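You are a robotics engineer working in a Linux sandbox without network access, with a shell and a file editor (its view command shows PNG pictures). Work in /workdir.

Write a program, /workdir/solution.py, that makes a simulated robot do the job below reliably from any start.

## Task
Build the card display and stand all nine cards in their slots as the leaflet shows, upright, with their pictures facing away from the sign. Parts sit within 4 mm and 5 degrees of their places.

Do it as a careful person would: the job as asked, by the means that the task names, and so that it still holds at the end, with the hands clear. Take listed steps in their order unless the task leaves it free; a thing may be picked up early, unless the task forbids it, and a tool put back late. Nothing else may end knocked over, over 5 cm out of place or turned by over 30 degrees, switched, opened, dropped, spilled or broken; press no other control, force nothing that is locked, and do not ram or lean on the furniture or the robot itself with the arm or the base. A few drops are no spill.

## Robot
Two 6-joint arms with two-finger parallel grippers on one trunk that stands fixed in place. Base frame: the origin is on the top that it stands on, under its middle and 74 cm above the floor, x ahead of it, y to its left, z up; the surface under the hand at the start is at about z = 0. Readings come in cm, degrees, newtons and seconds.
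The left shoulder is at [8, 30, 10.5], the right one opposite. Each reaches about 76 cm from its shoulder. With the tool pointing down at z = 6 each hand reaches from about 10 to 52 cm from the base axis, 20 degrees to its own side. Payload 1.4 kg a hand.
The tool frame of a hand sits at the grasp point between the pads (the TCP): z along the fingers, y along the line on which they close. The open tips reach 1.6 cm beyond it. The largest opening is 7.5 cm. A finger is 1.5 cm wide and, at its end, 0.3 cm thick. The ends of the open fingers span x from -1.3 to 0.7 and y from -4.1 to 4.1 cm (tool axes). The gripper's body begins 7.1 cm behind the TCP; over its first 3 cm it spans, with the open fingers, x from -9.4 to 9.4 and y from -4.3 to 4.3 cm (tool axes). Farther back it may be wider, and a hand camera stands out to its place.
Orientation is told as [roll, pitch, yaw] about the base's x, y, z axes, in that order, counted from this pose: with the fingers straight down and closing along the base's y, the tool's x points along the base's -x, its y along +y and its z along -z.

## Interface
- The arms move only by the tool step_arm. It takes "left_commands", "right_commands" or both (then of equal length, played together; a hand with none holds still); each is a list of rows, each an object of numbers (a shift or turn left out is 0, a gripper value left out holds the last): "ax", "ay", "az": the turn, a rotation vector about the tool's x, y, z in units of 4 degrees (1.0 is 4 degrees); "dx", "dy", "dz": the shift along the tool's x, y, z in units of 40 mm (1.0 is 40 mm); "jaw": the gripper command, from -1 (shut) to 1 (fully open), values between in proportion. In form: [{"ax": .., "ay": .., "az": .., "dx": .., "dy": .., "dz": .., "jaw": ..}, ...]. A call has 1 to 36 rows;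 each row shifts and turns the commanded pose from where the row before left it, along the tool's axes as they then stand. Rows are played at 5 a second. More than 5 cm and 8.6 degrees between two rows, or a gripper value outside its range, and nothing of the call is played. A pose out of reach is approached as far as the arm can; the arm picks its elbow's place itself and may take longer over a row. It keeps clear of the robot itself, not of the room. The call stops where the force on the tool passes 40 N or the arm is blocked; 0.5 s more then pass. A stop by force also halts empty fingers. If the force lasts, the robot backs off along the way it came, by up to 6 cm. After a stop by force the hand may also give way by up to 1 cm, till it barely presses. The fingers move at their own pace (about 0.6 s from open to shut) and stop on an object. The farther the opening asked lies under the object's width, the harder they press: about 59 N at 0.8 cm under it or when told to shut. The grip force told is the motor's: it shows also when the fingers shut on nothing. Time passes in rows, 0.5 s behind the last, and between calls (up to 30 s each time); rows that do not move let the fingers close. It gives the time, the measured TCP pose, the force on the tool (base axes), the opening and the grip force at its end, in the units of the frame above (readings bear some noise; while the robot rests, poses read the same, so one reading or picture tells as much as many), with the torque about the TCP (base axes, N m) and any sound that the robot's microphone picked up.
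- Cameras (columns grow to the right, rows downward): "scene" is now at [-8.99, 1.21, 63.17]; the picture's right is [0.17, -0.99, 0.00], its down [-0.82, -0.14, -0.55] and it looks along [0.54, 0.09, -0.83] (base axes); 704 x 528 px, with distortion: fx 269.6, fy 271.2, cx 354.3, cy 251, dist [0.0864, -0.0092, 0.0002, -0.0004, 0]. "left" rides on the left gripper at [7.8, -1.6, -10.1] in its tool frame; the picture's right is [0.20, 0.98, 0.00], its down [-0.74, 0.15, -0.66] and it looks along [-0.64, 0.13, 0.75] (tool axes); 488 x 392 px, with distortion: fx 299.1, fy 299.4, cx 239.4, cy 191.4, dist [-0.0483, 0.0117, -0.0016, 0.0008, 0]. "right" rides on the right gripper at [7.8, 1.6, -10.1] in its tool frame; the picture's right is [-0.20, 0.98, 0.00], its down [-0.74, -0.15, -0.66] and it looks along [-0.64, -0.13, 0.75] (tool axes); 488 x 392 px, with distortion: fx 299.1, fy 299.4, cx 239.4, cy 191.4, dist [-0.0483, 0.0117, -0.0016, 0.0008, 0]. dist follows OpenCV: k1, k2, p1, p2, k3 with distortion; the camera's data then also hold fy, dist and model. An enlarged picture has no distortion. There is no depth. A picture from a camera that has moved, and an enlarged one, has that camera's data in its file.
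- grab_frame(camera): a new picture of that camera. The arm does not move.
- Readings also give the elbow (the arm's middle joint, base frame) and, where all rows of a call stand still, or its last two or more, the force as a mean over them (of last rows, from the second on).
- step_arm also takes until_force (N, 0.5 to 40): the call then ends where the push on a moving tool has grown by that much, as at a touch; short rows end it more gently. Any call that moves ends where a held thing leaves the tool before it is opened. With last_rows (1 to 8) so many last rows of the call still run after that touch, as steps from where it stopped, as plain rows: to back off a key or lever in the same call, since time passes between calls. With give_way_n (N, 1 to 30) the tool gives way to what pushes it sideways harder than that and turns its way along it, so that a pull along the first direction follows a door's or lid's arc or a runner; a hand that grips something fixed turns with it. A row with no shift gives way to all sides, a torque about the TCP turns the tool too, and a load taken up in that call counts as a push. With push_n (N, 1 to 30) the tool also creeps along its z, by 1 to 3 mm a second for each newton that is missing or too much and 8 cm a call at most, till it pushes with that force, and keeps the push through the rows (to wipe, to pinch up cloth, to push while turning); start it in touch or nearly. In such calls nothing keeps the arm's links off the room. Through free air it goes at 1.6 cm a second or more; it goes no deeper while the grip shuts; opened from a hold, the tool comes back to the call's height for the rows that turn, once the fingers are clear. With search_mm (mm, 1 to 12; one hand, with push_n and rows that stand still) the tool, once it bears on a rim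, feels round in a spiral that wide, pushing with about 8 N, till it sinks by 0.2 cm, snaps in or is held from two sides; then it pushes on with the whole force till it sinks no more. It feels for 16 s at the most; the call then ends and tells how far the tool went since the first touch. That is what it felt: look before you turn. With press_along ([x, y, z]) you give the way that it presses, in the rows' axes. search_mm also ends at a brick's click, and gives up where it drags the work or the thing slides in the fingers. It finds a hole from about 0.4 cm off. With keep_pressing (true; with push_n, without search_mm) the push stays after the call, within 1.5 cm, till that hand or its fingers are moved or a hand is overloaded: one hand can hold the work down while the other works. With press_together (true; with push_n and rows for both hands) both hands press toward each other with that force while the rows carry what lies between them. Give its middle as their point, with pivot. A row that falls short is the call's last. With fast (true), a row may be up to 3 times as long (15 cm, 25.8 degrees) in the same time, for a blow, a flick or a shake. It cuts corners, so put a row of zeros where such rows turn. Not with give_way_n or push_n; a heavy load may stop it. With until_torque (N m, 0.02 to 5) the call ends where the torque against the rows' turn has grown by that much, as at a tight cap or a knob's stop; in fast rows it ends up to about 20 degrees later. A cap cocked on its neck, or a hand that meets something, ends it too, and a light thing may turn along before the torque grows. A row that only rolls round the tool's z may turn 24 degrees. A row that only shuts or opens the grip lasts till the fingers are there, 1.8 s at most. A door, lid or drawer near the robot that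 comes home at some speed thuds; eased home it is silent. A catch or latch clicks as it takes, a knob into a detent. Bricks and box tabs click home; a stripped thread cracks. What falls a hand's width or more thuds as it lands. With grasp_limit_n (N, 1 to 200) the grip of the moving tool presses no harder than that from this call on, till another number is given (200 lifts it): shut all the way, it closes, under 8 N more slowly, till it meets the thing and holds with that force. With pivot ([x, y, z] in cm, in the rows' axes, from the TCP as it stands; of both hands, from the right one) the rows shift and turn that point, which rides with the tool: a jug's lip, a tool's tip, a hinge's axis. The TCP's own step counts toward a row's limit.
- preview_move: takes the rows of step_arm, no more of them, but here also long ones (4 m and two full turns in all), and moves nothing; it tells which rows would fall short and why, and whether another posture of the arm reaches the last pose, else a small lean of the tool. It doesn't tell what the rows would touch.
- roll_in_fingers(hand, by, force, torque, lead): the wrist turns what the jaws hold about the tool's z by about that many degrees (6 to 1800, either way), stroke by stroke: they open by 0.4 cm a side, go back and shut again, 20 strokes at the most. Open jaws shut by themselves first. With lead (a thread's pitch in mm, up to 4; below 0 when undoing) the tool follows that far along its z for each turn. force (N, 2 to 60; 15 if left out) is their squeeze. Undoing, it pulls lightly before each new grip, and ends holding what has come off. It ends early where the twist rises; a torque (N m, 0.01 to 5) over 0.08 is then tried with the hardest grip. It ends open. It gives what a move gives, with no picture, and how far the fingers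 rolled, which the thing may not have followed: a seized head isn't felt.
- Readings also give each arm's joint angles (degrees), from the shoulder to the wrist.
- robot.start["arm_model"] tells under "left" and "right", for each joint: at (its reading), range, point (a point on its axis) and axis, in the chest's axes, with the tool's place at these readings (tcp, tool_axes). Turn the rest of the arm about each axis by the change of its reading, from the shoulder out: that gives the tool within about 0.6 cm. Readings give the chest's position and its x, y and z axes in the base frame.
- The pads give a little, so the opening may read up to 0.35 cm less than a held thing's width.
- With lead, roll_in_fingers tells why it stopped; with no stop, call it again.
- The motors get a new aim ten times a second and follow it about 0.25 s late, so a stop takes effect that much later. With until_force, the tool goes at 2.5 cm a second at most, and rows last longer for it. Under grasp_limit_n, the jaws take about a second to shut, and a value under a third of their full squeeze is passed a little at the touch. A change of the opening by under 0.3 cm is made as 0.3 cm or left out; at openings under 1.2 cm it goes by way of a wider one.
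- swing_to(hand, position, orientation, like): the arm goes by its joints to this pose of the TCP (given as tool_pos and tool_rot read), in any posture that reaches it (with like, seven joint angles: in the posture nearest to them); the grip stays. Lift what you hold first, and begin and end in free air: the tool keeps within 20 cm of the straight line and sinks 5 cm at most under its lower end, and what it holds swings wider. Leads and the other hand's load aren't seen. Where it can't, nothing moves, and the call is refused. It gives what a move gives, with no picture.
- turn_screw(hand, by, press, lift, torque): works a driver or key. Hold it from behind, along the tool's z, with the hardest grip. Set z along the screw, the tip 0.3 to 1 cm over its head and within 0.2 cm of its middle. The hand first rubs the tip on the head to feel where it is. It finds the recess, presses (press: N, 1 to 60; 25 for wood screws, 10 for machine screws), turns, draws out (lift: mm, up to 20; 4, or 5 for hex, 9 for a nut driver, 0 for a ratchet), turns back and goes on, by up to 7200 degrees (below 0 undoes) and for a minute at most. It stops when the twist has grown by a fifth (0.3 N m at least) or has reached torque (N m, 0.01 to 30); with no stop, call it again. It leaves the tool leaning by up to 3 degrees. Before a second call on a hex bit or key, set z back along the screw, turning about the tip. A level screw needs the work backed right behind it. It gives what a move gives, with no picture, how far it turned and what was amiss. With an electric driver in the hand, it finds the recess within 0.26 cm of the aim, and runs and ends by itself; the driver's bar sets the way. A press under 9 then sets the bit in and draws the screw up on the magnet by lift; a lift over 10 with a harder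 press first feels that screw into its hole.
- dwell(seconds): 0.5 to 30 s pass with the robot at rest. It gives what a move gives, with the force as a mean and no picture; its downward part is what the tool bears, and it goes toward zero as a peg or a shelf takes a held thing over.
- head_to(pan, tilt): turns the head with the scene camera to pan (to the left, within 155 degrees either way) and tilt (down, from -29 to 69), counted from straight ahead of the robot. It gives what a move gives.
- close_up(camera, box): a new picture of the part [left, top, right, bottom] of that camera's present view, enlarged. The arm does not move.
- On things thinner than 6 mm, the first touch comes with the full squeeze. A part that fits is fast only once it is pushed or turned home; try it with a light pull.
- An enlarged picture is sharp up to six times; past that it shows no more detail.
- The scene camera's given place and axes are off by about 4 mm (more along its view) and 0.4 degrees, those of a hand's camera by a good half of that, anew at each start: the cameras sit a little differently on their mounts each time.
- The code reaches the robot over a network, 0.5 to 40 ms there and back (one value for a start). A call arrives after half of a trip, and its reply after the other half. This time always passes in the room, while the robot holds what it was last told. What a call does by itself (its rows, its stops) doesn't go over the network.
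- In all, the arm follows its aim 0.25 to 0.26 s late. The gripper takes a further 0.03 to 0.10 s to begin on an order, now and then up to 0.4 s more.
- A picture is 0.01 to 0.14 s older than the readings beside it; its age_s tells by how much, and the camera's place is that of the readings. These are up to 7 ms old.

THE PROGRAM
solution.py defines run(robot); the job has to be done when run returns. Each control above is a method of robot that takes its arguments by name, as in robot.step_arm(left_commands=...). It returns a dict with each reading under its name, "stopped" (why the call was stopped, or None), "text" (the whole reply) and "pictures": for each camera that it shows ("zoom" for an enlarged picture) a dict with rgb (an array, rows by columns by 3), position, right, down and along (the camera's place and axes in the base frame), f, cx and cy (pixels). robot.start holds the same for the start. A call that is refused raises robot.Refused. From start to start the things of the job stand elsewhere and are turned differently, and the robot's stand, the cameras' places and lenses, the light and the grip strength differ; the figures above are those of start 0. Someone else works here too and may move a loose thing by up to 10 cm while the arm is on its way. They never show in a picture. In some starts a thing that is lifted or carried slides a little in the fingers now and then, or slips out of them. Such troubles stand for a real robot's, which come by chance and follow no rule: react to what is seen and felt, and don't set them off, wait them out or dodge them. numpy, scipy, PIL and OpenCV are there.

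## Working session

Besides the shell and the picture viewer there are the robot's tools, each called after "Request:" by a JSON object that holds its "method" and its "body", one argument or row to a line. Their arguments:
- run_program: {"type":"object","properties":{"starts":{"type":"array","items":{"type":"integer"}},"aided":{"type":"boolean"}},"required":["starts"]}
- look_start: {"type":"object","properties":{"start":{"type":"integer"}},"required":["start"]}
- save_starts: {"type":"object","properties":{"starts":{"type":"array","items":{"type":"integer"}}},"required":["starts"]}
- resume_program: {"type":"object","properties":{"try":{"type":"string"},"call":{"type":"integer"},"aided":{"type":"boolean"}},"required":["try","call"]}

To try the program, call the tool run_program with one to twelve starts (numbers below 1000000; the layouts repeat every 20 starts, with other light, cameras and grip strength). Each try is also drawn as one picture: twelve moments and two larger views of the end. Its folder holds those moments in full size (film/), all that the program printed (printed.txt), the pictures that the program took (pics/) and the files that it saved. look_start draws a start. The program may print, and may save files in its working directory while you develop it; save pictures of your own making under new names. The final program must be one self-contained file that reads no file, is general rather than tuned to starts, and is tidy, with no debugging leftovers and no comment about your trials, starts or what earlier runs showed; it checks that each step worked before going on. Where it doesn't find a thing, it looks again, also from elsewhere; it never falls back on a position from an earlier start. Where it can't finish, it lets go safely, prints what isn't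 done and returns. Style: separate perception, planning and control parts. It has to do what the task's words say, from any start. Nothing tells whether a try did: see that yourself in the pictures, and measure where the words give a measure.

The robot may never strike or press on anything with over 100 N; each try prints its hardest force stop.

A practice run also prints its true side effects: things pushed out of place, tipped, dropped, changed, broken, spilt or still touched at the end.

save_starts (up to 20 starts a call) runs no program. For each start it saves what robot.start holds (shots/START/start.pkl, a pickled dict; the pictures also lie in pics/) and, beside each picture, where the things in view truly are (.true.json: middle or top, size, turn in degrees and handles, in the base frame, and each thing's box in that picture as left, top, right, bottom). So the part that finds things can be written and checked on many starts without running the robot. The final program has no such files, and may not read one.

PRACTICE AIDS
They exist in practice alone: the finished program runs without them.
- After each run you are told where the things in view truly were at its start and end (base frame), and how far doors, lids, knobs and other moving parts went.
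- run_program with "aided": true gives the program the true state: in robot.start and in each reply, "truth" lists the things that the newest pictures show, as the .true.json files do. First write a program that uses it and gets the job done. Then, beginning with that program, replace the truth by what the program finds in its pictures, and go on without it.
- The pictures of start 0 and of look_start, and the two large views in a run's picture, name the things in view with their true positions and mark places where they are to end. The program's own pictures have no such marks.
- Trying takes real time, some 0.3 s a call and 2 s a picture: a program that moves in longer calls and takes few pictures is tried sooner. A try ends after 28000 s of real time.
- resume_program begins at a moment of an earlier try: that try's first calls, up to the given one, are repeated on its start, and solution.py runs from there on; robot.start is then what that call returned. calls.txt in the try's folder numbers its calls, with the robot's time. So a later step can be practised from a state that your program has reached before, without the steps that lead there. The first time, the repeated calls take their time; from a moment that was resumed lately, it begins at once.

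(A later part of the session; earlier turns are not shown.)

```bash
cd /workdir; cat src/40*.py
```

```text
# ======================================================================================
# Perception
# ======================================================================================

def spread(tilt, yaw, across, up):
    """Standard deviations of a pose: degrees about x and y, and z; cm along x and y, and z."""
    return np.array([tilt * DEG, tilt * DEG, yaw * DEG, across, across, up])


class Frame:
    """A pose relative to a parent, with six unknowns in the filter."""

    def __init__(self, world, name, parent, local, shape=None):
        self.name, self.parent, self.local, self.shape = name, parent, local, shape
        self.known = True
        self.depth = 0.0        # how deep a part stands in what holds it
        self.unknowns = slice(6 * len(world.frames), 6 * len(world.frames) + 6)
        world.frames.append(self)

    def pose(self):
        return self.parent.pose() @ self.local if self.parent else self.local

    def twists(self):
        """The world twist that each unknown gives to this frame."""
        return adjoint(self.pose())

    def nudge(self, change):
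        self.local = self.local @ pose(change[3:], change[:3])

    def lineage(self):
        return [self] + (self.parent.lineage() if self.parent else [])


class Joints(Frame):
    """Six errors of an arm's joint readings. Several of these add up in one arm."""

    def __init__(self, world, name, parent, arm):
        super().__init__(world, name, parent, np.zeros(6))
        self.arm = arm

    def pose(self):
        return self.arm.true_tool(self.arm.joints)

    def twists(self):
        _, points, axes = self.arm.chain.links(self.arm.joints + self.arm.offsets())
        return adjoint(self.arm.mount.pose()) @ np.vstack([axes.T, np.cross(points, axes).T]) * DEG

    def nudge(self, change):
        self.local = self.local + change


class ArmModel:
    """Where an arm truly is, given its readings."""

    def __init__(self, world, start, hand):
        self.world, self.hand, self.chain = world, hand, Chain(start, hand)
        read = read_pose(start[hand + "_tool_pos"], start[hand + "_tool_rot"])
        self.joints, self.opening = self.chain.solve(read), OPEN
        self.given_camera = inverse(read) @ camera_pose(start["pictures"][hand])
        self.lens, self.balance = Lens(start["pictures"][hand]), np.ones(3)
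        self.links = link_balls(np.sign(self.given_camera[1, 3]))
        self.mount = world.add(hand + " mount", None, np.eye(4), spread(0.4, 0.01, 1.2, 0.8))
        self.zeros = Joints(world, hand + " zeros", self.mount, self)
        self.tool = Joints(world, hand + " play", self.zeros, self)
        world.doubt(self.zeros, np.array([1, 1, 1.5, 3, 3, 3]))
        world.doubt(self.tool, JOINT_PLAY)
        self.camera = world.add(hand + " camera", self.tool, self.given_camera, spread(0.2, 0.2, 0.15, 0.25))

    def offsets(self):
        return self.zeros.local + self.tool.local

    def true_tool(self, joints):
        return self.mount.local @ self.chain.tool(joints + self.offsets())

    def solve(self, tool):
        """The readings that bring the tool truly to this pose."""
        return self.chain.solve(inverse(self.mount.local) @ tool) - self.offsets()

    def moved_to(self, joints):
        """The part of the error that changes with posture is forgotten as the arm moves on."""
        way = np.abs(joints - self.joints).max()
        self.joints = joints
        if way > 0.15:
            keep = 0.97 * np.exp(-way / 30)
            self.tool.local = self.tool.local * keep
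            self.world.fade(self.tool, keep, JOINT_PLAY)

    def balls(self, joints, opening):
        """Balls (x, y, z, radius) in the world that cover the arm; the fingers' come last."""
        frames = self.chain.links(joints + self.offsets())[0]
        parts = self.links + [finger_balls(opening)]
        centres = np.concatenate([transform(self.mount.local @ frame, part[:, :3])
                                  for frame, part in zip(frames + frames[-1:], parts)], -2)
        return centres, np.concatenate(parts)[:, 3]

    def finger_planes(self):
        """The fingers and the plate behind them as convex solids in the tool frame."""
        solids = []
        for side in (-1, 1):
            corners = [(x, side * (self.opening / 2 + out), z) for z, *edges in FINGER_OUTLINE[::5]
                       for x in edges for out in (0, finger_thickness(z))]
            solids.append(np.unique(ConvexHull(corners).equations.round(6), axis=0))
        plate = [(x, y, z) for x in (-9.6, 1.5) for y in (-7, 7) for z in (-10, -6.4)]
        return solids + [np.unique(ConvexHull(plate).equations.round(6), axis=0)]


JOINT_PLAY = np.array([0.06, 0.08, 0.1, 0.12, 0.12, 0.15])
MOST_FRAMES = 32


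class World:
    """All frames, and one covariance over their unknowns."""

    def __init__(self, start):
        self.frames = []
        self.covariance = np.zeros((6 * MOST_FRAMES, 6 * MOST_FRAMES))
        self.arms = {hand: ArmModel(self, start, hand) for hand in ("left", "right")}

    def add(self, name, parent, local, deviations, shape=None):
        frame = Frame(self, name, parent, local, shape)
        self.doubt(frame, deviations)
        return frame

    def things(self):
        return [frame for frame in self.frames if frame.shape and all(member.known for member in frame.lineage())]

    def family(self, root):
        return [frame for frame in self.frames if frame.shape and frame.known | (frame is root) and root in frame.lineage()]

    def doubt(self, frame, deviations):
        """Forget what was learnt about a frame."""
        self.fade(frame, 0.0, deviations)

    def fade(self, frame, keep, deviations):
        self.covariance[frame.unknowns] *= keep
        self.covariance[:, frame.unknowns] *= keep
        self.loosen(frame, deviations * np.sqrt(1 - keep * keep))

    def loosen(self, frame, deviations):
        self.covariance[frame.unknowns, frame.unknowns] += np.diag(deviations ** 2)

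    def attach(self, frame, parent, local, deviations):
        frame.parent, frame.local = parent, local
        self.doubt(frame, deviations)

    def twists(self, frame):
        result = np.zeros((6, len(self.covariance)))
        for member in frame.lineage():
            result[:, member.unknowns] = member.twists()
        return result

    def deviations(self, frame, reference):
        """How well the frame is known relative to another, along its own axes."""
        relative = adjoint(inverse(frame.pose())) @ (self.twists(frame) - self.twists(reference))
        return np.sqrt(np.diag(relative @ self.covariance @ relative.T))

    def snapshot(self):
        return [frame.local for frame in self.frames], self.covariance.copy()

    def restore(self, snapshot, change=None):
        for frame, local in zip(self.frames, snapshot[0]):
            frame.local = local
            if change is not None:
                frame.nudge(change[frame.unknowns])
        self.covariance = snapshot[1].copy()

    def boxes(self, things):
        """The things' boxes, as world poses and half sizes."""
        return (np.concatenate([thing.pose() @ thing.shape.boxes for thing in things] + [np.zeros((0, 4, 4))]),
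                np.concatenate([thing.shape.halves for thing in things] + [np.zeros((0, 3))]))


def camera_pose(picture):
    result = from_axes(*(np.array(picture[key], float) for key in ("right", "down", "along", "position")))
    return pose(result[:3, 3], turn_of(result))


class Lens:
    def __init__(self, picture):
        self.focal = np.array([picture["f"], picture.get("fy", picture["f"])])
        self.centre = np.array([picture["cx"], picture["cy"]])
        self.distortion = np.array(picture.get("dist", np.zeros(5)))
        self.size = np.array(picture["rgb"].shape[1::-1])

    def project(self, points):
        """Pixels of points in the camera's frame; far outside for those behind it."""
        depth = points[..., 2:]
        flat = np.where(depth > 1, points[..., :2] / np.maximum(depth, 1), 9.0)
        k1, k2, p1, p2, _ = self.distortion
        x, y = flat[..., 0], flat[..., 1]
        r2 = np.minimum(x * x + y * y, 2.0)
        gain = 1 + r2 * (k1 + r2 * k2)
        bent = np.stack([x * gain + 2 * p1 * x * y + p2 * (r2 + 2 * x * x),
                         y * gain + 2 * p2 * x * y + p1 * (r2 + 2 * y * y)], -1)
        return self.centre + self.focal * bent

    def inside(self, pixels, border=3):
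        return np.all((pixels > border) & (pixels < self.size - 1 - border), -1)


def chroma(rgb):
    """Colour apart from brightness."""
    rgb = np.asarray(rgb, np.float32) + 8
    total = rgb.sum(-1)
    return np.stack([(rgb[..., 0] - rgb[..., 1]) / total, (rgb[..., 1] - rgb[..., 2]) / total], -1)


def likeness(rgb, paints):
    """From 0 to 1: how much these colours look like the paints with these numbers."""
    wanted = np.array(list(COLOURS.values()), np.float32)[paints]
    reference = chroma(wanted)
    tolerance = 0.035 + 0.22 * np.linalg.norm(reference, axis=-1)
    off = np.linalg.norm(chroma(rgb) - reference, axis=-1) / tolerance
    brighter = np.log((rgb.sum(-1) + 24) / (wanted.sum(-1) + 24))
    return np.exp(-0.5 * (off ** 2 + (np.maximum(np.abs(brighter + 0.1) - 0.5, 0) / 0.25) ** 2))


class Sight:
    """What a hand camera would show."""

    def __init__(self, arm):
        self.camera, self.focal, self.project, self.inside = arm.camera, arm.lens.focal, arm.lens.project, arm.lens.inside


class View(Lens):
    """One picture of a hand camera."""

    def __init__(self, world, arm, picture):
        super().__init__(picture)
        self.camera = arm.camera
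        self.rgb = cv2.GaussianBlur(picture["rgb"].astype(np.float32), (0, 0), 0.7) * np.float32(arm.balance)
        pixels = np.stack(np.meshgrid(*(np.arange(4, size + 8, 8) for size in self.size), indexing="ij"), -1)
        rays = np.c_[(pixels.reshape(-1, 2) - self.centre) / self.focal, np.ones(pixels.size // 2)]
        self.rays, self.cells = rays, pixels.shape[:2]
        self.blocked = hidden_by_arms(world, self.camera, transform(self.camera.pose(), 40 * rays)).reshape(self.cells)

    def covered_by(self, world, things):
        camera, (poses, halves) = self.camera.pose(), world.boxes(things)
        far = transform(camera, 200 * self.rays)
        return hidden_by_boxes(camera[:3, 3], far, poses, halves + 0.3).any(1).reshape(self.cells)

    def shows(self, pixels, covered=False):
        cells = (np.clip(pixels, 0, self.size - 1) / 8).astype(int)
        return self.inside(pixels) & ~(self.blocked | covered)[cells[..., 0], cells[..., 1]]

    def colours(self, pixels):
        if not pixels.size:
            return np.zeros(pixels.shape[:-1] + (3,), np.float32)
        pixels = np.clip(pixels, -9, 2000).astype(np.float32)
        return cv2.remap(self.rgb, pixels[..., 0], pixels[..., 1], cv2.INTER_LINEAR, borderMode=cv2.BORDER_REPLICATE)


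def hidden_by_boxes(eye, points, poses, halves):
    """For each point and box: does the box lie between the eye and the point?"""
    to_box = inverse(poses)
    origin, way = transform(to_box, eye[None]), (points - eye) @ np.swapaxes(to_box[:, :3, :3], 1, 2)
    way = np.where(np.abs(way) < 1e-9, 1e-9, way)
    a, b = (-halves[:, None] - origin) / way, (halves[:, None] - origin) / way
    near, far = np.minimum(a, b).max(-1), np.maximum(a, b).min(-1)
    return ((near < far) & (near < 1) & (far > 0)).T


def hidden_by_planes(eye, points, planes, margin):
    height, rate = planes[:, :3] @ eye + planes[:, 3] - margin, (points - eye) @ planes[:, :3].T
    crossing = -height / np.where(np.abs(rate) < 1e-9, 1e-9, rate)
    near, far = np.where(rate < 0, crossing, 0).max(1), np.where(rate >= 0, crossing, 1).min(1)
    return near < np.minimum(far, 1)


def hidden_by_balls(eye, points, centres, radii):
    way = points - eye
    length = np.linalg.norm(way, axis=1, keepdims=True)
    along = np.clip(way / length @ (centres - eye).T, 0, length)
    across = np.sum((centres - eye) ** 2, 1) - 2 * along * (way / length @ (centres - eye).T) + along ** 2
    return (across < radii ** 2).any(1)


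def hidden_by_arms(world, camera, points):
    eye, hidden = camera.pose()[:3, 3], np.zeros(len(points), bool)
    for arm in world.arms.values():
        to_tool = inverse(arm.tool.pose())
        for planes in arm.finger_planes()[:3 if camera is arm.camera else 2]:
            hidden |= hidden_by_planes(transform(to_tool, eye[None])[0], transform(to_tool, points), planes, 0.2)
        centres, radii = arm.balls(arm.joints, arm.opening)
        count = 6 + 8 + 4 if camera is arm.camera else sum(map(len, arm.links))
        hidden |= hidden_by_balls(eye, points, centres[:count], radii[:count] + 0.2)
    return hidden


def outline_edges(shape, eye):
    """The edges of a shape, and the outlines of its round pieces as seen from the eye."""
    edges = [shape.edges]
    for x, y, bottom, top, radius, top_radius in shape.tubes:
        towards = (eye - (x, y, 0)) * (1, 1, 0)
        share = min(radius / np.linalg.norm(towards), 0.9)
        for side in (-1, 1):
            out = share * unit(towards) + side * np.sqrt(1 - share ** 2) * np.cross(Z, unit(towards))
            a, b = (x, y, bottom) + radius * out, (x, y, top) + top_radius * out
            edges.append(np.r_[a, b, unit(out + 0.05 * unit(towards)), unit(out - 0.05 * unit(towards)),
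                               PAINTS.index(shape.paint), -1, 1][None])
    return np.vstack(edges)


class Samples:
    """Points on the edges that a view should show, each with a direction across its edge.

    That direction points into the part along an outline, and to the brighter face along a
    crease or the rim of a hole (signed). Pixels, rates and weights are filled in by place().
    """

    def __init__(self, world, view, things, spacing):
        self.view, self.things = view, things
        camera = view.camera.pose()
        rows = [self.on_thing(thing, camera, spacing) for thing in things]
        self.owner = np.repeat(np.arange(len(things)), [len(row) for row in rows])
        self.rows = np.vstack(rows)
        self.place(world)
        keep = view.inside(self.pixels) & ~hidden_by_arms(world, view.camera, self.points)
        blockers = world.things()
        poses, halves = world.boxes(blockers)
        box_owner = np.repeat(np.arange(len(blockers)), [len(b.shape.boxes) for b in blockers])
        owner = np.array([blockers.index(thing) for thing in things])[self.owner[keep]]
        own = owner[:, None] == box_owner
        nearer = self.points[keep] + 0.3 * unit(camera[:3, 3] - self.points[keep])
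        keep[keep] = ~((hidden_by_boxes(camera[:3, 3], self.lifted[keep], poses, halves) & own)
                       | (hidden_by_boxes(camera[:3, 3], nearer, poses, halves + 0.06) & ~own)).any(1)
        self.rows, self.owner = self.rows[keep], self.owner[keep]
        self.paint, self.signed, self.weight = self.rows[:, 12].astype(int), self.rows[:, 13] > 0, self.rows[:, 14]
        self.place(world)

    def on_thing(self, thing, camera, spacing):
        to_camera = inverse(camera) @ thing.pose()
        eye = inverse(to_camera)[:3, 3]
        edges = outline_edges(thing.shape, eye)
        edges = edges[edges[:, 14] > 0]
        depth = np.maximum(transform(to_camera, (edges[:, :3] + edges[:, 3:6]) / 2)[:, 2], 6)
        sight = unit(eye - (edges[:, :3] + edges[:, 3:6]) / 2)
        pixels = np.linalg.norm(np.cross(edges[:, 3:6] - edges[:, :3], sight), axis=1) * self.view.focal[0] / depth
        counts = np.where(pixels > 3, np.ceil(pixels / np.maximum(spacing, np.sqrt(pixels) / 2)), 0).astype(int)
        share = np.concatenate([(np.arange(count) + 0.5) / count for count in counts] + [[]])
        edges = np.repeat(edges, counts, 0)
        a, b, face, other, paint, hole, weight = np.split(edges, [3, 6, 9, 12, 13, 14], 1)
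        points = a + share[:, None] * (b - a)
        sight = unit(eye - points)
        facing, other_facing = (np.sum(sight * f, 1, keepdims=True) for f in (face, other))
        crease = (np.minimum(facing, other_facing) > 0.05) & (hole == 0)
        up = thing.pose()[2, :3]
        brighter = (face - other) @ up[:, None]
        signed = (crease & (np.abs(brighter) > 0.6)) | (hole == 1)
        shaded = np.where((brighter > 0) | (hole > 0), other, face)
        inward = np.where(crease | (hole > 0), -shaded, -unit(face + other))
        weight = weight * np.where(crease & ~signed, 0.3, 1.0)
        seen = np.where(hole > 0, facing > 0.15, np.maximum(facing, other_facing) > 0)[:, 0]
        lift = np.where(hole > 0, 0.02 * face, np.where(hole < 0, 0.14, 0.02) * (face + other))
        return np.c_[points, unit(b - a), inward, lift, paint, signed, weight][seen]

    def place(self, world):
        """Where the samples fall in the picture, and how the unknowns shift them across their edges."""
        poses = np.array([thing.pose() for thing in self.things])[self.owner]
        self.points, along, inward, lift = (np.einsum("nij,nj->ni", poses[:, :3, :3], self.rows[:, k:k + 3])
                                            for k in (0, 3, 6, 9))
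        self.points += poses[:, :3, 3]
        self.lifted = self.points + lift
        to_camera = inverse(self.view.camera.pose())
        self.pixels = self.view.project(transform(to_camera, self.points))
        slopes = np.stack([self.view.project(transform(to_camera, self.points + 0.01 * axis)) - self.pixels
                           for axis in (X, Y, Z)], -1) / 0.01
        self.along = unit(np.einsum("nij,nj->ni", slopes, along))
        across = self.along[:, ::-1] * (1, -1)
        self.across = across * np.where(np.einsum("ni,nij,nj->n", across, slopes, inward) < 0, -1, 1)[:, None]
        gradient = np.einsum("ni,nij->nj", self.across, slopes)
        self.per_twist = np.c_[np.cross(self.points, gradient), gradient]

    def rates(self, world):
        camera = world.twists(self.view.camera)
        result = np.zeros((len(self.rows), camera.shape[1]))
        for number, thing in enumerate(self.things):
            result[self.owner == number] = self.per_twist[self.owner == number] @ (world.twists(thing) - camera)
        return result

    def profiles(self, reach, step):
        """Offsets across the edges, the contrast there, and how much it looks like the edge sought."""
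        extra = round(2 / step)
        offsets = np.arange(-round(reach / step) - extra, round(reach / step) + extra + 1) * step
        track = self.pixels[:, None] + offsets[:, None] * self.across[:, None]
        colours = sum(self.view.colours(track + k * self.along[:, None]) for k in (-1.2, 0, 1.2)) / 3
        half = extra // 2
        inner, outer = colours[:, extra + half:-extra + half], colours[:, extra - half:-extra - half]
        change = inner - outer
        contrast = np.where(self.signed[:, None], change.mean(-1), np.sqrt((change ** 2).mean(-1)))
        level = np.sqrt((inner + outer).mean(-1) / 2 + 20)
        match = likeness(colours[:, 2 * extra:], self.paint[:, None])
        strength = np.tanh(np.maximum(contrast, 0) / (1.3 * level)) * (0.3 + 0.7 * match)
        return offsets[extra:-extra], contrast, strength * self.view.inside(track[:, extra:-extra], 1)

    def candidates(self, reach):
        """For each sample the edges nearby, to a fraction of a pixel, and their strengths."""
        offsets, contrast, strength = self.profiles(reach, 0.5)
        before, here, after = contrast[:, :-2], contrast[:, 1:-1], contrast[:, 2:]
        peak = (here > before) & (here >= after)
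        fraction = 0.5 * (before - after) / np.minimum(before - 2 * here + after, -1e-6)
        return offsets[1:-1] + 0.5 * np.where(peak, fraction, 0), np.where(peak, strength[:, 1:-1], 0)


def search_modes(samples, rates, state, reach, random):
    """Try many states, in ever closer rounds, for the one that lays the samples on edges."""
    offsets, _, strength = samples.profiles(reach, 1.0)
    chosen = random.permutation(len(rates))[:260]
    rates, strength, weight = rates[chosen], strength[chosen], samples.weight[chosen]
    rows, best = np.arange(len(chosen)), np.zeros((1, rates.shape[1]))
    for width, blur in ((0.45, 0.16), (0.25, 0.1), (0.12, 0.06), (0.06, 0.03), (0.03, 0.0), (0.015, 0.0)):
        blur = max(1.0, blur * reach)
        cone = -0.5 * np.abs(np.arange(-int(2 * blur), int(2 * blur) + 1)) / blur
        field = np.maximum(ndimage.grey_dilation(strength, structure=0.7 * cone[None]), 0) - 0.5 * strength.mean()
        scatter = np.linalg.inv(np.eye(rates.shape[1]) / 2 + rates.T @ rates / len(rates) / (width * reach) ** 2)
        tries = np.repeat(best, 2400 // len(best), 0)
        steps = random.standard_normal(tries.shape) * random.uniform(0.15, 0.8, (len(tries), 1))
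        tries = np.vstack([best, tries + steps @ np.linalg.cholesky(scatter).T])
        columns = np.clip(np.rint(tries @ rates.T - offsets[0]), 0, len(offsets) - 1).astype(int)
        score = field[rows, columns] @ weight / weight.sum() - 0.004 * np.sum((tries + state) ** 2, 1)
        best = tries[np.argsort(-score)[:12]]
    return best[0]


def refine_modes(samples, rates, state, tolerances):
    """Robust least squares on the nearest edges. Gives the step and the information gained."""
    offsets, strength = samples.candidates(2 + 2 * tolerances[0])
    rows, step = np.arange(len(rates)), np.zeros(rates.shape[1])
    trust = samples.weight * min(1.0, 70 / samples.weight.sum()) / 0.35 ** 2
    for tolerance in np.repeat(tolerances, 2):
        misses = offsets - (rates @ step)[:, None]
        merit = strength / (1 + (misses / tolerance) ** 2) ** 2
        nearest = merit.argmax(1)
        weight = trust * merit[rows, nearest]
        information = rates.T @ (rates * weight[:, None])
        step += np.linalg.solve(information + np.eye(len(step)),
                                rates.T @ (weight * misses[rows, nearest]) - state - step)
    return step, information


class Fit:
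    """How well each thing's edges were found in a view."""

    def __init__(self, samples, surprise):
        offsets, strength = samples.candidates(2.0)
        found = np.minimum((strength * (np.abs(offsets) < 1.0)).max(1, initial=0) / 0.5, 1)
        sure = samples.weight * (samples.weight > 0.4)
        self.amount = {thing: sure[samples.owner == k].sum() for k, thing in enumerate(samples.things)}
        self.share = {thing: (sure * found)[samples.owner == k].sum() / max(self.amount[thing], 1e-6)
                      for k, thing in enumerate(samples.things)}
        self.total, self.overall, self.surprise = sure.sum(), (sure * found).sum() / max(sure.sum(), 1e-6), surprise
        self.good = self.total >= 12 and self.overall > 0.55 and surprise < 6


def fit_view(world, view, things, seed=0):
    """Correct the world by the edges of these things in a view; leave it alone if they aren't found."""
    random, before = np.random.default_rng(seed), world.snapshot()
    samples = Samples(world, view, things, 5.0)
    if len(samples.rows) < 12:
        return Fit(samples, 0.0)
    values, vectors = np.linalg.eigh(world.covariance)
    root = vectors * np.sqrt(np.maximum(values, 0))
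    _, sizes, modes = np.linalg.svd(samples.rates(world) @ root / np.sqrt(len(samples.rows)), full_matrices=False)
    modes = root @ modes[:max(1, np.sum(sizes > 0.01))].T
    state, reach = np.zeros(modes.shape[1]), min(3.5 * np.linalg.norm(sizes), 45.0)
    while reach > 2.5:
        state += search_modes(samples, samples.rates(world) @ modes, state, reach + 2, random)
        world.restore(before, modes @ state)
        samples, reach = Samples(world, view, things, 5.0), reach / 3 if reach > 14 else 0
        if len(samples.rows) < 12:
            world.restore(before)
            return Fit(samples, 0.0)
    for tolerances in ((2.5, 1.6), (1.2, 0.8)):
        step, information = refine_modes(samples, samples.rates(world) @ modes, state, tolerances)
        state += step
        world.restore(before, modes @ state)
        samples.place(world)
    fit = Fit(samples, np.sqrt(max(state @ state - len(state), 0)))
    if fit.good:
        world.covariance -= modes @ (np.eye(len(state)) - np.linalg.inv(np.eye(len(state)) + information)) @ modes.T
    else:
        world.restore(before)
    return fit



SEARCH_X, SEARCH_Y = np.arange(-10.0, 105.0), np.arange(-80.0, 60.0)


def colour_search(world, view, root, things, count):
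    """Where on the table the colours in a view suggest these things, kept as they are about their root."""
    to_camera, to_root = inverse(view.camera.pose()), inverse(root.pose())
    spots = np.vstack([np.c_[transform(to_root @ thing.pose(), thing.shape.spots[:, :3]), thing.shape.spots[:, 3:]]
                       for thing in things])
    spots[:, 2] = np.round(spots[:, 2])
    cells = np.stack(np.meshgrid(SEARCH_X, SEARCH_Y, indexing="ij"), -1).reshape(-1, 2)
    others = [thing for thing in world.things() if thing not in things]
    covered = {paint: view.covered_by(world, [thing for thing in others
                                              if likeness(np.array(COLOURS[thing.shape.paint]), int(paint)) > 0.03])
               for paint in np.unique(spots[:, 3])}
    maps = {}
    for height, paint in np.unique(spots[:, 2:4], axis=0):
        pixels = view.project(transform(to_camera, np.c_[cells, np.full(len(cells), height)]))
        shown = view.shows(pixels, covered[paint])
        match = np.zeros(len(cells), np.float32)
        match[shown] = likeness(view.colours(pixels[None, shown])[0], int(paint)) - 0.3
        match = cv2.dilate(match.reshape(len(SEARCH_X), -1), np.ones((2, 2))) if height > 5 else match
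        maps[height, paint] = np.pad(match.reshape(len(SEARCH_X), -1), 40)
    yaws = np.arange(0, 360, 5) * DEG
    scores = np.zeros((len(yaws), len(SEARCH_X), len(SEARCH_Y)), np.float32)
    for score, yaw in zip(scores, yaws):
        steps = np.rint(transform(pose(turn=yaw * Z), spots[:, :3])[:, :2]).astype(int) + 40
        for (i, j), (height, paint, weight) in zip(steps, spots[:, 2:]):
            score += weight * maps[height, paint][i:i + len(SEARCH_X), j:j + len(SEARCH_Y)]
    scores = ndimage.gaussian_filter(scores, 0.6, mode="wrap") / (0.7 * np.maximum(spots[:, 4], 0).sum())
    peaks = np.argwhere((scores == ndimage.maximum_filter(scores, (7, 5, 5), mode="wrap")) & (scores > 0.12))
    peaks = peaks[np.argsort(-scores[tuple(peaks.T)])[:count]]
    return [(pose((SEARCH_X[i], SEARCH_Y[j], root.pose()[2, 3]), yaws[k] * Z), scores[k, i, j]) for k, i, j in peaks]


def locate(world, view, root, count=4):
    """Look for a thing that may be anywhere on the table. Gives the best fit, and the colours' best guess."""
    things = world.family(root)
    guesses = colour_search(world, view, root, things, count)
    before, parent, known = world.snapshot(), root.parent, root.known
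    root.known = True
    best, best_state, best_merit = None, None, 0.0
    for guess, score in guesses:
        if score < 0.6 * guesses[0][1]:
            break
        world.attach(root, None, guess, spread(0.03 + root.shape.margin, 3.5, 1.2, 0.03))
        fit = fit_view(world, view, things)
        merit = fit.total * (fit.overall - 0.45)
        if fit.good and fit.total > 60 and fit.overall > 0.6 and merit > best_merit:
            best, best_state, best_merit = fit, world.snapshot(), merit
        world.restore(before)
    root.parent, root.known = (None, True) if best else (parent, known)
    world.restore(best_state or before)
    return best, guesses[0][0] if guesses else None
```

```bash
cd /workdir; cat src/50*.py
```

```text
# ======================================================================================
# Planning
# ======================================================================================

LEVERS = np.array([1.0, 1.0, 0.8, 0.5, 0.4, 0.3])     # about how many cm a degree of each joint sweeps
TRUNK = balls((0, 0, 0), (-4, 0, 60), 16, 5.5)
TRAVEL_GAP, LEAST_GAP, LEAST_SLACK = 1.3, 0.15, 1.5


class Room:
    """All that one arm has to keep clear of."""

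    def __init__(self, world, arm, ignore=(), other_arm=True):
        self.arm = arm
        things = [thing for thing in world.things() if thing not in ignore and arm.tool not in thing.lineage()]
        self.poses, self.halves = world.boxes(things)
        self.halves += np.repeat([t.shape.margin for t in things], [len(t.shape.boxes) for t in things])[:, None]
        feet = [balls(each.chain.foot * (1, 1, 0.3), each.chain.foot, 2, 6.0) for each in world.arms.values()]
        self.rounds = np.vstack([TRUNK] + feet)
        for each in world.arms.values():
            if each is not arm and other_arm:
                self.add_arm(each, each.joints, each.opening)

    def add_arm(self, arm, joints, opening):
        centres, radii = arm.balls(joints, opening)
        count = sum(map(len, arm.links))
        keep = (np.arange(len(radii)) < count) | (np.arange(len(radii)) % 2 == 0)
        rows = np.concatenate([centres, np.broadcast_to(radii[:, None] + 1.2, centres.shape[:-1] + (1,))], -1)
        self.rounds = np.vstack([self.rounds, rows[..., keep, :].reshape(-1, 4)])

    def add_shape(self, shape, where):
        self.poses = np.concatenate([self.poses, where @ shape.boxes])
        self.halves = np.concatenate([self.halves, shape.halves])

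    def distances(self, centres, radii, rounds=True):
        """How far each ball is from the nearest thing, or from the table top."""
        points = centres.reshape(-1, 3).astype(np.float32)
        result = points[:, 2].copy()
        to_box = inverse(self.poses).astype(np.float32)
        turns, shifts = to_box[:, :3, :3].transpose(2, 1, 0).reshape(3, -1), to_box[:, :3, 3].T.ravel()
        halves, middles = self.halves.T.ravel().astype(np.float32), self.rounds[:, :3].T.astype(np.float32)
        for first in range(0, len(points), 2000):
            some, nearest = points[first:first + 2000], result[first:first + 2000]
            beyond = np.maximum(np.abs(some @ turns + shifts) - halves, 0).reshape(len(some), 3, -1)
            np.minimum(nearest, np.sqrt(np.einsum("nik,nik->nk", beyond, beyond).min(1, initial=1e6)), out=nearest)
            if rounds:
                squares = (some * some).sum(1)[:, None] - 2 * some @ middles + (middles * middles).sum(0)
                np.minimum(nearest, (np.sqrt(np.abs(squares)) - self.rounds[:, 3].astype(np.float32)).min(1), out=nearest)
        return result.reshape(centres.shape[:-1]) - radii

    def gaps(self, joints, opening, load=None):
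        """The arm's least distance from everything in each posture, with the part that it carries."""
        if not len(joints):
            return np.zeros(0)
        centres, radii = self.arm.balls(joints, opening)
        upper = len(self.arm.links[0])
        hand = sum(map(len, self.arm.links[:3]))
        radii = radii + np.where(np.arange(len(radii)) < hand, 0.6, 0.0)
        if load is not None:
            centres = np.concatenate([centres, transform(self.arm.true_tool(joints), load)], -2)
            radii = np.r_[radii, np.full(len(load), 0.15)]
        folded = np.linalg.norm(centres[:, hand:, None] - centres[:, None, :upper], axis=-1).min(-1)
        return np.minimum.reduce([self.distances(centres[:, upper:], radii[upper:]).min(-1),
                                  self.distances(centres[:, :upper], radii[:upper], rounds=False).min(-1),
                                  (folded - radii[hand:] - radii[0]).min(-1)])


def close_to_home(arm, postures):
    """Walls are not modelled, so the hand goes no farther out than the work itself makes it."""
    tools = arm.true_tool(postures)
    return np.linalg.norm(tools[..., :2, 3] - arm.chain.foot[:2], axis=-1) < 56


def joint_line(a, b, step):
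    return line(a, b, 2 + int(np.linalg.norm((b - a) * LEVERS) / step))


class Router:
    """Finds a way through the room from one posture to another."""

    def __init__(self, room, opening, load=None):
        self.room, self.opening, self.load = room, opening, load
        self.random = np.random.default_rng(0)

    def free(self, a, b):
        """The gap that is asked for narrows towards the way's ends, where things are close."""
        postures = joint_line(a, b, 1.2)
        from_ends = np.linalg.norm((postures[:, None] - self.ends) * LEVERS, axis=-1)
        wanted = np.minimum(TRAVEL_GAP, (self.end_gaps - 0.1 + 0.12 * from_ends).min(1))
        return all(np.all(self.room.gaps(postures[some], self.opening, self.load) > wanted[some])
                   for some in (slice(2, None, 5), np.arange(len(postures)) % 5 != 2) if len(postures[some]))

    def route(self, start, goal, tries=500):
        self.ends = np.array([start, goal])
        self.end_gaps = self.room.gaps(self.ends, self.opening, self.load)
        if self.free(start, goal):
            return [start, goal]
        trees = [[(start, None)], [(goal, None)]]
        chain = self.room.arm.chain
        for attempt in range(tries):
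            grown, other = trees[attempt % 2], trees[1 - attempt % 2]
            middle = start + (goal - start) * self.random.choice([0, 1, self.random.uniform()])
            scatter = self.random.uniform(3, 15 + attempt / 8) * self.random.standard_normal(6) / np.sqrt(LEVERS)
            aim = np.clip(middle + scatter - np.abs(scatter[1]) * np.eye(6)[1], chain.low + 3, chain.high - 3)
            if chain.slack(aim) > 0 and close_to_home(self.room.arm, aim) and self.grow(grown, aim) and self.grow(other, aim):
                halves = [self.branch(tree) for tree in trees]
                return self.shortened(halves[0][::-1] + halves[1][1:])
        return None

    def grow(self, tree, aim):
        distances = [np.linalg.norm((posture - aim) * LEVERS) for posture, _ in tree]
        for nearest in np.argsort(distances)[:2]:
            if self.free(tree[nearest][0], aim):
                tree.append((aim, nearest))
                return True
        return False

    @staticmethod
    def branch(tree):
        postures, index = [], len(tree) - 1
        while index is not None:
            posture, index = tree[index]
            postures.append(posture)
        return postures

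    def shortened(self, way):
        for _ in range(3):
            index = 1
            while index < len(way) - 1:
                before, corner, after = way[index - 1:index + 2]
                if self.free(before, after):
                    del way[index]
                    continue
                pulled = corner + self.random.uniform(0.2, 0.6, 6) * ((before + after) / 2 - corner)
                if self.free(before, pulled) and self.free(pulled, after):
                    way[index] = pulled
                index += 1
        return way


FINGER_ROOM = 2.0          # how much wider than a part the fingers open
PAD_POINTS = np.array([(x, 0, z) for x in (-0.5, 0.4) for z in (1.3, 0.7, 0.0, -0.7)])
MOUTH_GAP = 0.45           # how far over its mouth a part is aimed before it goes in


def finger_opening(width):
    return min(width + FINGER_ROOM, OPEN)


def box_distances(points, poses, halves):
    """How far each point is from the nearest of these boxes."""
    local = np.einsum("kij,...j->...ki", inverse(poses)[:, :3, :3], points) + inverse(poses)[:, :3, 3]
    return np.linalg.norm(np.maximum(np.abs(local) - halves, 0), axis=-1).min(-1)


class Grips:
    """Ways for one arm to hold a part: tool poses in the part's frame, widths, and how good each is."""

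    def __init__(self, poses, widths, merits):
        self.poses, self.widths, self.merits = poses, widths, merits

    @classmethod
    def of(cls, arm, shape, poses, widths):
        """Those whose pads lie well on the part while the gripper's body keeps off it."""
        body = arm.links[-1]
        gaps = (box_distances(transform(poses, body[:, :3]), shape.boxes, shape.halves) - body[:, 3]).min(1)
        overlap = (box_distances(transform(poses, PAD_POINTS), shape.boxes, shape.halves) < 0.02).mean(1)
        twist = shape.weight * np.linalg.norm(np.cross(poses[:, :3, 3] - shape.middle, poses[:, :3, 1]), axis=1) / 100
        return cls(poses, widths, -0.6 * (1 - overlap) - (twist / 0.14) ** 2)[(gaps > 0.7) & (overlap > 0.3)]

    def __len__(self):
        return len(self.poses)

    def __getitem__(self, index):
        return Grips(self.poses[index], self.widths[index], self.merits[index])


class Station:
    """Each grip's worth where a part is taken or left, with the tool's pose and its way off with open fingers."""

    def __init__(self, room, shape, where, depth, grips):
        arm, count = room.arm, len(grips)
        tools = (where @ shape.turns[:, None] @ grips.poses).reshape(-1, 4, 4)
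        widths, rise = np.tile(grips.widths, len(shape.turns)), (depth + MOUTH_GAP) * Z
        slack = np.minimum(*(arm.chain.slack(arm.solve(each)) for each in (tools, shifted(tools, rise))))
        ranks = np.argsort(np.argsort(-np.minimum(slack, 30).reshape(-1, count), 0), 0).ravel()
        gaps, exits = np.full(len(tools), -9.0), np.zeros((len(tools), 3))
        for width in np.unique(widths):
            chosen = np.flatnonzero((slack > LEAST_SLACK) & (ranks < 12) & (widths == width))
            gaps[chosen], exits[chosen] = self.clearances(room, tools[chosen], width, rise)
        merits = np.where(gaps > LEAST_GAP, -0.25 / np.maximum(gaps, 0.1) - 3.0 / np.clip(slack, 1, 15), -np.inf)
        best = merits.reshape(-1, count).argmax(0) * count + np.arange(count)
        self.merits, self.tools, self.exits = merits[best], tools[best], exits[best]

    @staticmethod
    def clearances(room, tools, width, rise):
        arm, opening = room.arm, finger_opening(width)
        gaps, exits = room.gaps(arm.solve(tools), opening), np.zeros((len(tools), 3))
        for share in (0.5, 1.0):
            free = gaps > LEAST_GAP
            gaps[free] = np.minimum(gaps[free], room.gaps(arm.solve(shifted(tools[free], share * rise)), width))
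        back, best = -tools[:, :3, 2], np.full(len(tools), -9.0)
        for way in (back, unit(back + Z), unit(back * (1, 1, 0.1)), unit(back * (1, 1, 0) + 3 * Z)):
            postures = [arm.solve(shifted(tools, length * way)) for length in (2, 4)]
            open_to_try = np.flatnonzero((gaps > LEAST_GAP) & (best < 0.8) & (arm.chain.slack(postures[1]) > LEAST_SLACK))
            rating = np.minimum(*(room.gaps(each[open_to_try], opening) for each in postures))
            better = rating > best[open_to_try] + 0.1
            exits[open_to_try[better]], best[open_to_try[better]] = way[open_to_try[better]], rating[better]
        return np.minimum(gaps, best + 0.1), exits


def straight_way(room, tool, direction, least, most, opening, load=None):
    """Postures along a straight line: this far at least, and on while there is room."""
    lengths = np.linspace(0, most, 2 + int(most / 0.5))
    postures = room.arm.solve(shifted(tool, np.outer(lengths, direction)))
    slack = room.arm.chain.slack(postures)
    gaps = room.gaps(np.nan_to_num(postures), opening, load)
    fine = (slack > 0.5) & ((lengths <= least + 0.01) | (gaps > np.minimum(np.maximum.accumulate(gaps), 1.0) - 0.05))
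    return postures[:max(1, int(np.cumprod(fine).sum()))]


class GripperSpace:
    """How far each point near a gripper is from it, so that two grips on one part are quickly compared."""
    LOW, HIGH, CELL = np.array([-18.0, -10, -30]), np.array([16.0, 10, 8]), 0.5

    def __init__(self, arm, opening):
        wrist = balls((-4.4, 0, -20), (-4.4, 0, -24), 2, 6.0)
        self.balls = np.vstack([arm.links[-1], finger_balls(opening), wrist])
        axes = [np.arange(low, high, self.CELL, dtype=np.float32) for low, high in zip(self.LOW, self.HIGH)]
        self.field = np.full([len(axis) for axis in axes], 9, np.float32)
        for *centre, radius in self.balls.astype(np.float32):
            x, y, z = np.ix_(*((axis - at) ** 2 for axis, at in zip(axes, centre)))
            np.minimum(self.field, np.sqrt(x + y + z) - radius, out=self.field)

    def gaps(self, poses, other, other_poses):
        """The gap between the grippers for each pair of tool poses."""
        result = np.zeros((len(poses), len(other_poses)))
        points = transform(other_poses, other.balls[:, :3]).astype(np.float32)
        for row, to_tool in zip(result, inverse(poses).astype(np.float32)):
            cells = np.rint((points @ to_tool[:3, :3].T + (to_tool[:3, 3] - self.LOW)) / self.CELL).astype(int)
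            cells = np.clip(cells, 0, np.array(self.field.shape) - 1)
            row[:] = (self.field[cells[..., 0], cells[..., 1], cells[..., 2]] - other.balls[:, 3]).min(1)
        return result


MEETING_LOW, MEETING_HIGH = np.array([18.0, -22, 16]), np.array([48.0, 22, 46])
HANDOVER_COST, MOST_GRIPS = 1.3, 130


class Leg:
    """One arm's share in moving a part: its grip, and the part's pose when it takes over from the other arm."""

    def __init__(self, arm, grip, width):
        self.arm, self.grip, self.width, self.meeting = arm, grip, width, None


class TransferPlanner:
    """Chooses the grips, and the handovers between them, that get a part from where it is to where it belongs."""

    def __init__(self, world, random):
        self.world, self.random = world, random
        self.arms = list(world.arms.values())
        self.spaces, self.grips = {}, {}

    def space(self, arm, width):
        if (arm, width) not in self.spaces:
            self.spaces[arm, width] = GripperSpace(arm, finger_opening(width))
        return self.spaces[arm, width]

    def all_grips(self, arm, shape):
        if (arm, shape) not in self.grips:
            self.grips[arm, shape] = Grips.of(arm, shape, shape.grips, shape.widths)
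        return self.grips[arm, shape]

    def rated(self, arm, part, where, depth, grips):
        room = Room(self.world, arm, [part], other_arm=False)
        merits = Station(room, part.shape, where, depth, grips).merits if len(grips) else 0.0
        return Grips(grips.poses, grips.widths, grips.merits + merits)

    def some(self, grips):
        """The better grips, with chance in the choice so that they differ."""
        order = np.argsort(-grips.merits - self.random.uniform(0, 1, len(grips)))[:MOST_GRIPS]
        return grips[order[np.isfinite(grips.merits[order])]]

    def plan(self, part, where, depth, held_width=None):
        """The legs of the best way found, with its merit."""
        shape, options, starts, ends = part.shape, [], {}, {}
        for arm in self.arms:
            grips = self.all_grips(arm, shape)
            ends[arm] = self.rated(arm, part, where, depth, grips)
            if held_width is None:
                starts[arm] = self.rated(arm, part, part.pose(), part.depth, grips)
                direct = Grips(grips.poses, grips.widths, starts[arm].merits + ends[arm].merits - grips.merits)
            elif part.parent is arm.tool:
                starts[arm] = Grips(inverse(part.local)[None], np.array([held_width]), np.zeros(1))
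                direct = self.rated(arm, part, where, depth, starts[arm])
            else:
                continue
            best = direct.merits.argmax()
            options.append((direct.merits[best], [Leg(arm, direct.poses[best], direct.widths[best])]))
        merit, legs = max(options, key=lambda option: option[0])
        stages = {arm: [self.some(grips)] for arm, grips in starts.items() if np.isfinite(grips.merits).any()}
        for count in (1, 2, 3):
            for first, before in stages.items():
                arms = [self.arms[(self.arms.index(first) + k) % 2] for k in range(count + 1)]
                if count > 1:
                    before.append(self.some(self.between(arms[-2], shape, before[-1], arms[-3])))
                bound = before[0].merits.max() + ends[arms[-1]].merits.max(initial=-np.inf) - count * HANDOVER_COST
                if bound > merit:
                    found = self.chain(part, arms, before + [self.some(ends[arms[-1]])], merit)
                    merit, legs = found or (merit, legs)
        return merit, legs if np.isfinite(merit) else None

    def between(self, arm, shape, before, giver):
        """Grips that may serve on the way, rated by the room that they leave to the giver's."""
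        grips = self.all_grips(arm, shape)
        grips = grips[self.random.permutation(len(grips))[:3 * MOST_GRIPS]]
        fits = self.pairings(giver, before[:20], arm, grips)
        return Grips(grips.poses, grips.widths, np.where(np.isfinite(fits).any(0), grips.merits, -np.inf))

    def pairings(self, giver, given, taker, taken):
        """The merit of each handover from one of these grips to one of those."""
        gaps = np.zeros((len(given), len(taken)))
        for width, other_width in itertools.product(np.unique(given.widths), np.unique(taken.widths)):
            rows, columns = np.flatnonzero(given.widths == width), np.flatnonzero(taken.widths == other_width)
            gaps[np.ix_(rows, columns)] = self.space(giver, width).gaps(
                given.poses[rows], self.space(taker, other_width), taken.poses[columns])
        return np.where(gaps > 0.8, -0.5 / np.clip(gaps, 0.8, 3.0) - HANDOVER_COST, -np.inf)

    def chain(self, part, arms, stages, floor):
        """The best run of grips, one from each stage, for whose handovers the arms can meet."""
        if not all(map(len, stages)):
            return None
        tables = [self.pairings(arms[k], stages[k], arms[k + 1], stages[k + 1]) for k in range(len(arms) - 1)]
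        for _ in range(12):
            totals, choices = stages[0].merits, []
            for table, stage in zip(tables, stages[1:]):
                choices.append((totals[:, None] + table).argmax(0))
                totals = (totals[:, None] + table).max(0) + stage.merits
            if totals.max() <= floor:
                return None
            picks = [totals.argmax()]
            for choice in choices[::-1]:
                picks.insert(0, choice[picks[0]])
            legs = [Leg(arm, stage.poses[k], stage.widths[k]) for arm, stage, k in zip(arms, stages, picks)]
            for k, (giver, taker) in enumerate(zip(legs, legs[1:])):
                taker.meeting = self.meeting(part, giver, taker)
                if taker.meeting is None:
                    alike = [np.abs(stage.poses[:, :3, :3] - leg.grip[:3, :3]).max((1, 2)) < 0.3
                             for stage, leg in ((stages[k], giver), (stages[k + 1], taker))]
                    tables[k][np.ix_(*alike)] = -np.inf
                    break
            else:
                return totals.max(), legs
        return None

    def meeting(self, part, giver, taker, tries=25000):
        """A pose of the part in the air at which both arms reach their grips with room to spare."""
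        poses = pose(self.random.uniform(MEETING_LOW, MEETING_HIGH, (tries, 3)),
                     Rotation.random(tries, self.random).as_rotvec()) @ pose(-part.shape.middle)
        merits = np.zeros(tries)
        for back, leg in itertools.product((0, 5), (giver, taker)):
            slack = leg.arm.chain.slack(leg.arm.solve(poses @ leg.grip @ pose(-back * Z)))
            poses, merits = poses[slack > 5], (merits - 1 / np.clip(slack, 1, 20))[slack > 5]
        merits -= 0.003 * poses[:, 2, 3]
        for where in poses[np.argsort(-merits)[:60]]:
            if all(self.has_room(part, where, *legs) for legs in ((giver, taker), (taker, giver))):
                return where
        return None

    def has_room(self, part, where, leg, other_leg):
        arm, other = leg.arm, other_leg.arm
        room, opening = Room(self.world, arm, [part], other_arm=False), finger_opening(leg.width)
        postures = arm.solve(where @ leg.grip @ pose(np.outer((0, -5), Z)))
        if room.gaps(postures, opening, transform(inverse(leg.grip), part.shape.skin)).min() < 2.5:
            return False
        (centres, radii), (others, other_radii) = (arm.balls(postures, opening),
                                                   other.balls(other.solve(where @ other_leg.grip), opening))
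        links = sum(map(len, arm.links[:3]))
        gaps = np.linalg.norm(centres[:, :links, None] - others, axis=-1) - radii[:links, None] - other_radii
        return gaps.min() > 2.5 and box_distances(transform(inverse(where), centres[0, :links]), part.shape.boxes,
                                                  part.shape.halves).min() > 6.5


def aim_for(place, base):
    """Where a part has to go: its place, moved along with the parts that it sits on."""
    nominal = base.pose() @ place.local
    wanted = transform(nominal, place.ends)
    actual = np.array([point if support is None else
                       transform(support.part.pose() @ inverse(base.pose() @ support.local), point[None])[0]
                       for point, support in zip(wanted, place.supports)])
    turn = np.cross(unit(wanted[1] - wanted[0]), unit(actual[1] - actual[0]))
    return pose(actual.mean(0), turn) @ pose(-wanted.mean(0)) @ nominal


def viewpoints(room, target, distances, random, count, ceiling=0.0):
    """Free postures from which the arm's camera has the target in the open part of its picture."""
    arm, tries = room.arm, 30000
    rise, around = np.arcsin(random.uniform(0.2, 1, tries)), random.uniform(0, 2 * np.pi, tries)
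    back = np.c_[np.cos(rise) * np.cos(around), np.cos(rise) * np.sin(around), np.sin(rise)]
    right = unit(np.cross(back, random.standard_normal((tries, 3))))
    cameras = from_axes(right, np.cross(right, back), -back, target + back * random.uniform(*distances, (tries, 1)))
    cameras = cameras @ pose(turn=np.c_[random.uniform(-24, -10, tries), random.uniform(-12, 12, tries),
                                        np.zeros(tries)] * DEG)
    postures = arm.solve(cameras @ inverse(arm.camera.local))
    postures = postures[arm.chain.slack(postures) > 6]
    postures = postures[close_to_home(arm, postures)]
    centres, radii = arm.balls(postures, arm.opening)
    upper = len(arm.links[0])
    lowest = (centres[:, upper:, 2] - radii[upper:]).min(1)
    postures = postures[(lowest > ceiling) & ((postures[:, 1] < 15) | (ceiling == 0))][:4 * count]
    return postures[room.gaps(postures, arm.opening) > 2.0][:count]


def gain_of_view(world, arm, posture, things, matter):
    """How much surer a picture from this posture would make us of what matters (rows of unknowns)."""
    now, arm.joints = arm.joints, posture
    samples = Samples(world, Sight(arm), things, 9.0)
    rates = samples.rates(world) if len(samples.rows) > 8 else np.zeros((0, len(world.covariance)))
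    arm.joints = now
    if not len(rates):
        return 0.0
    weight = samples.weight * min(1.0, 40 / samples.weight.sum()) / 0.5 ** 2
    rates = np.linalg.qr(rates * np.sqrt(weight)[:, None], mode="r")
    covariance = world.covariance.copy()
    covariance[arm.tool.unknowns], covariance[:, arm.tool.unknowns] = 0, 0
    covariance[arm.tool.unknowns, arm.tool.unknowns] = np.diag(JOINT_PLAY ** 2)
    cross = matter @ covariance @ rates.T
    before = np.eye(len(matter)) + matter @ covariance @ matter.T
    after = before - cross @ np.linalg.solve(np.eye(len(rates)) + rates @ covariance @ rates.T, cross.T)
    return 0.5 * (np.linalg.slogdet(before)[1] - np.linalg.slogdet(after)[1])
```

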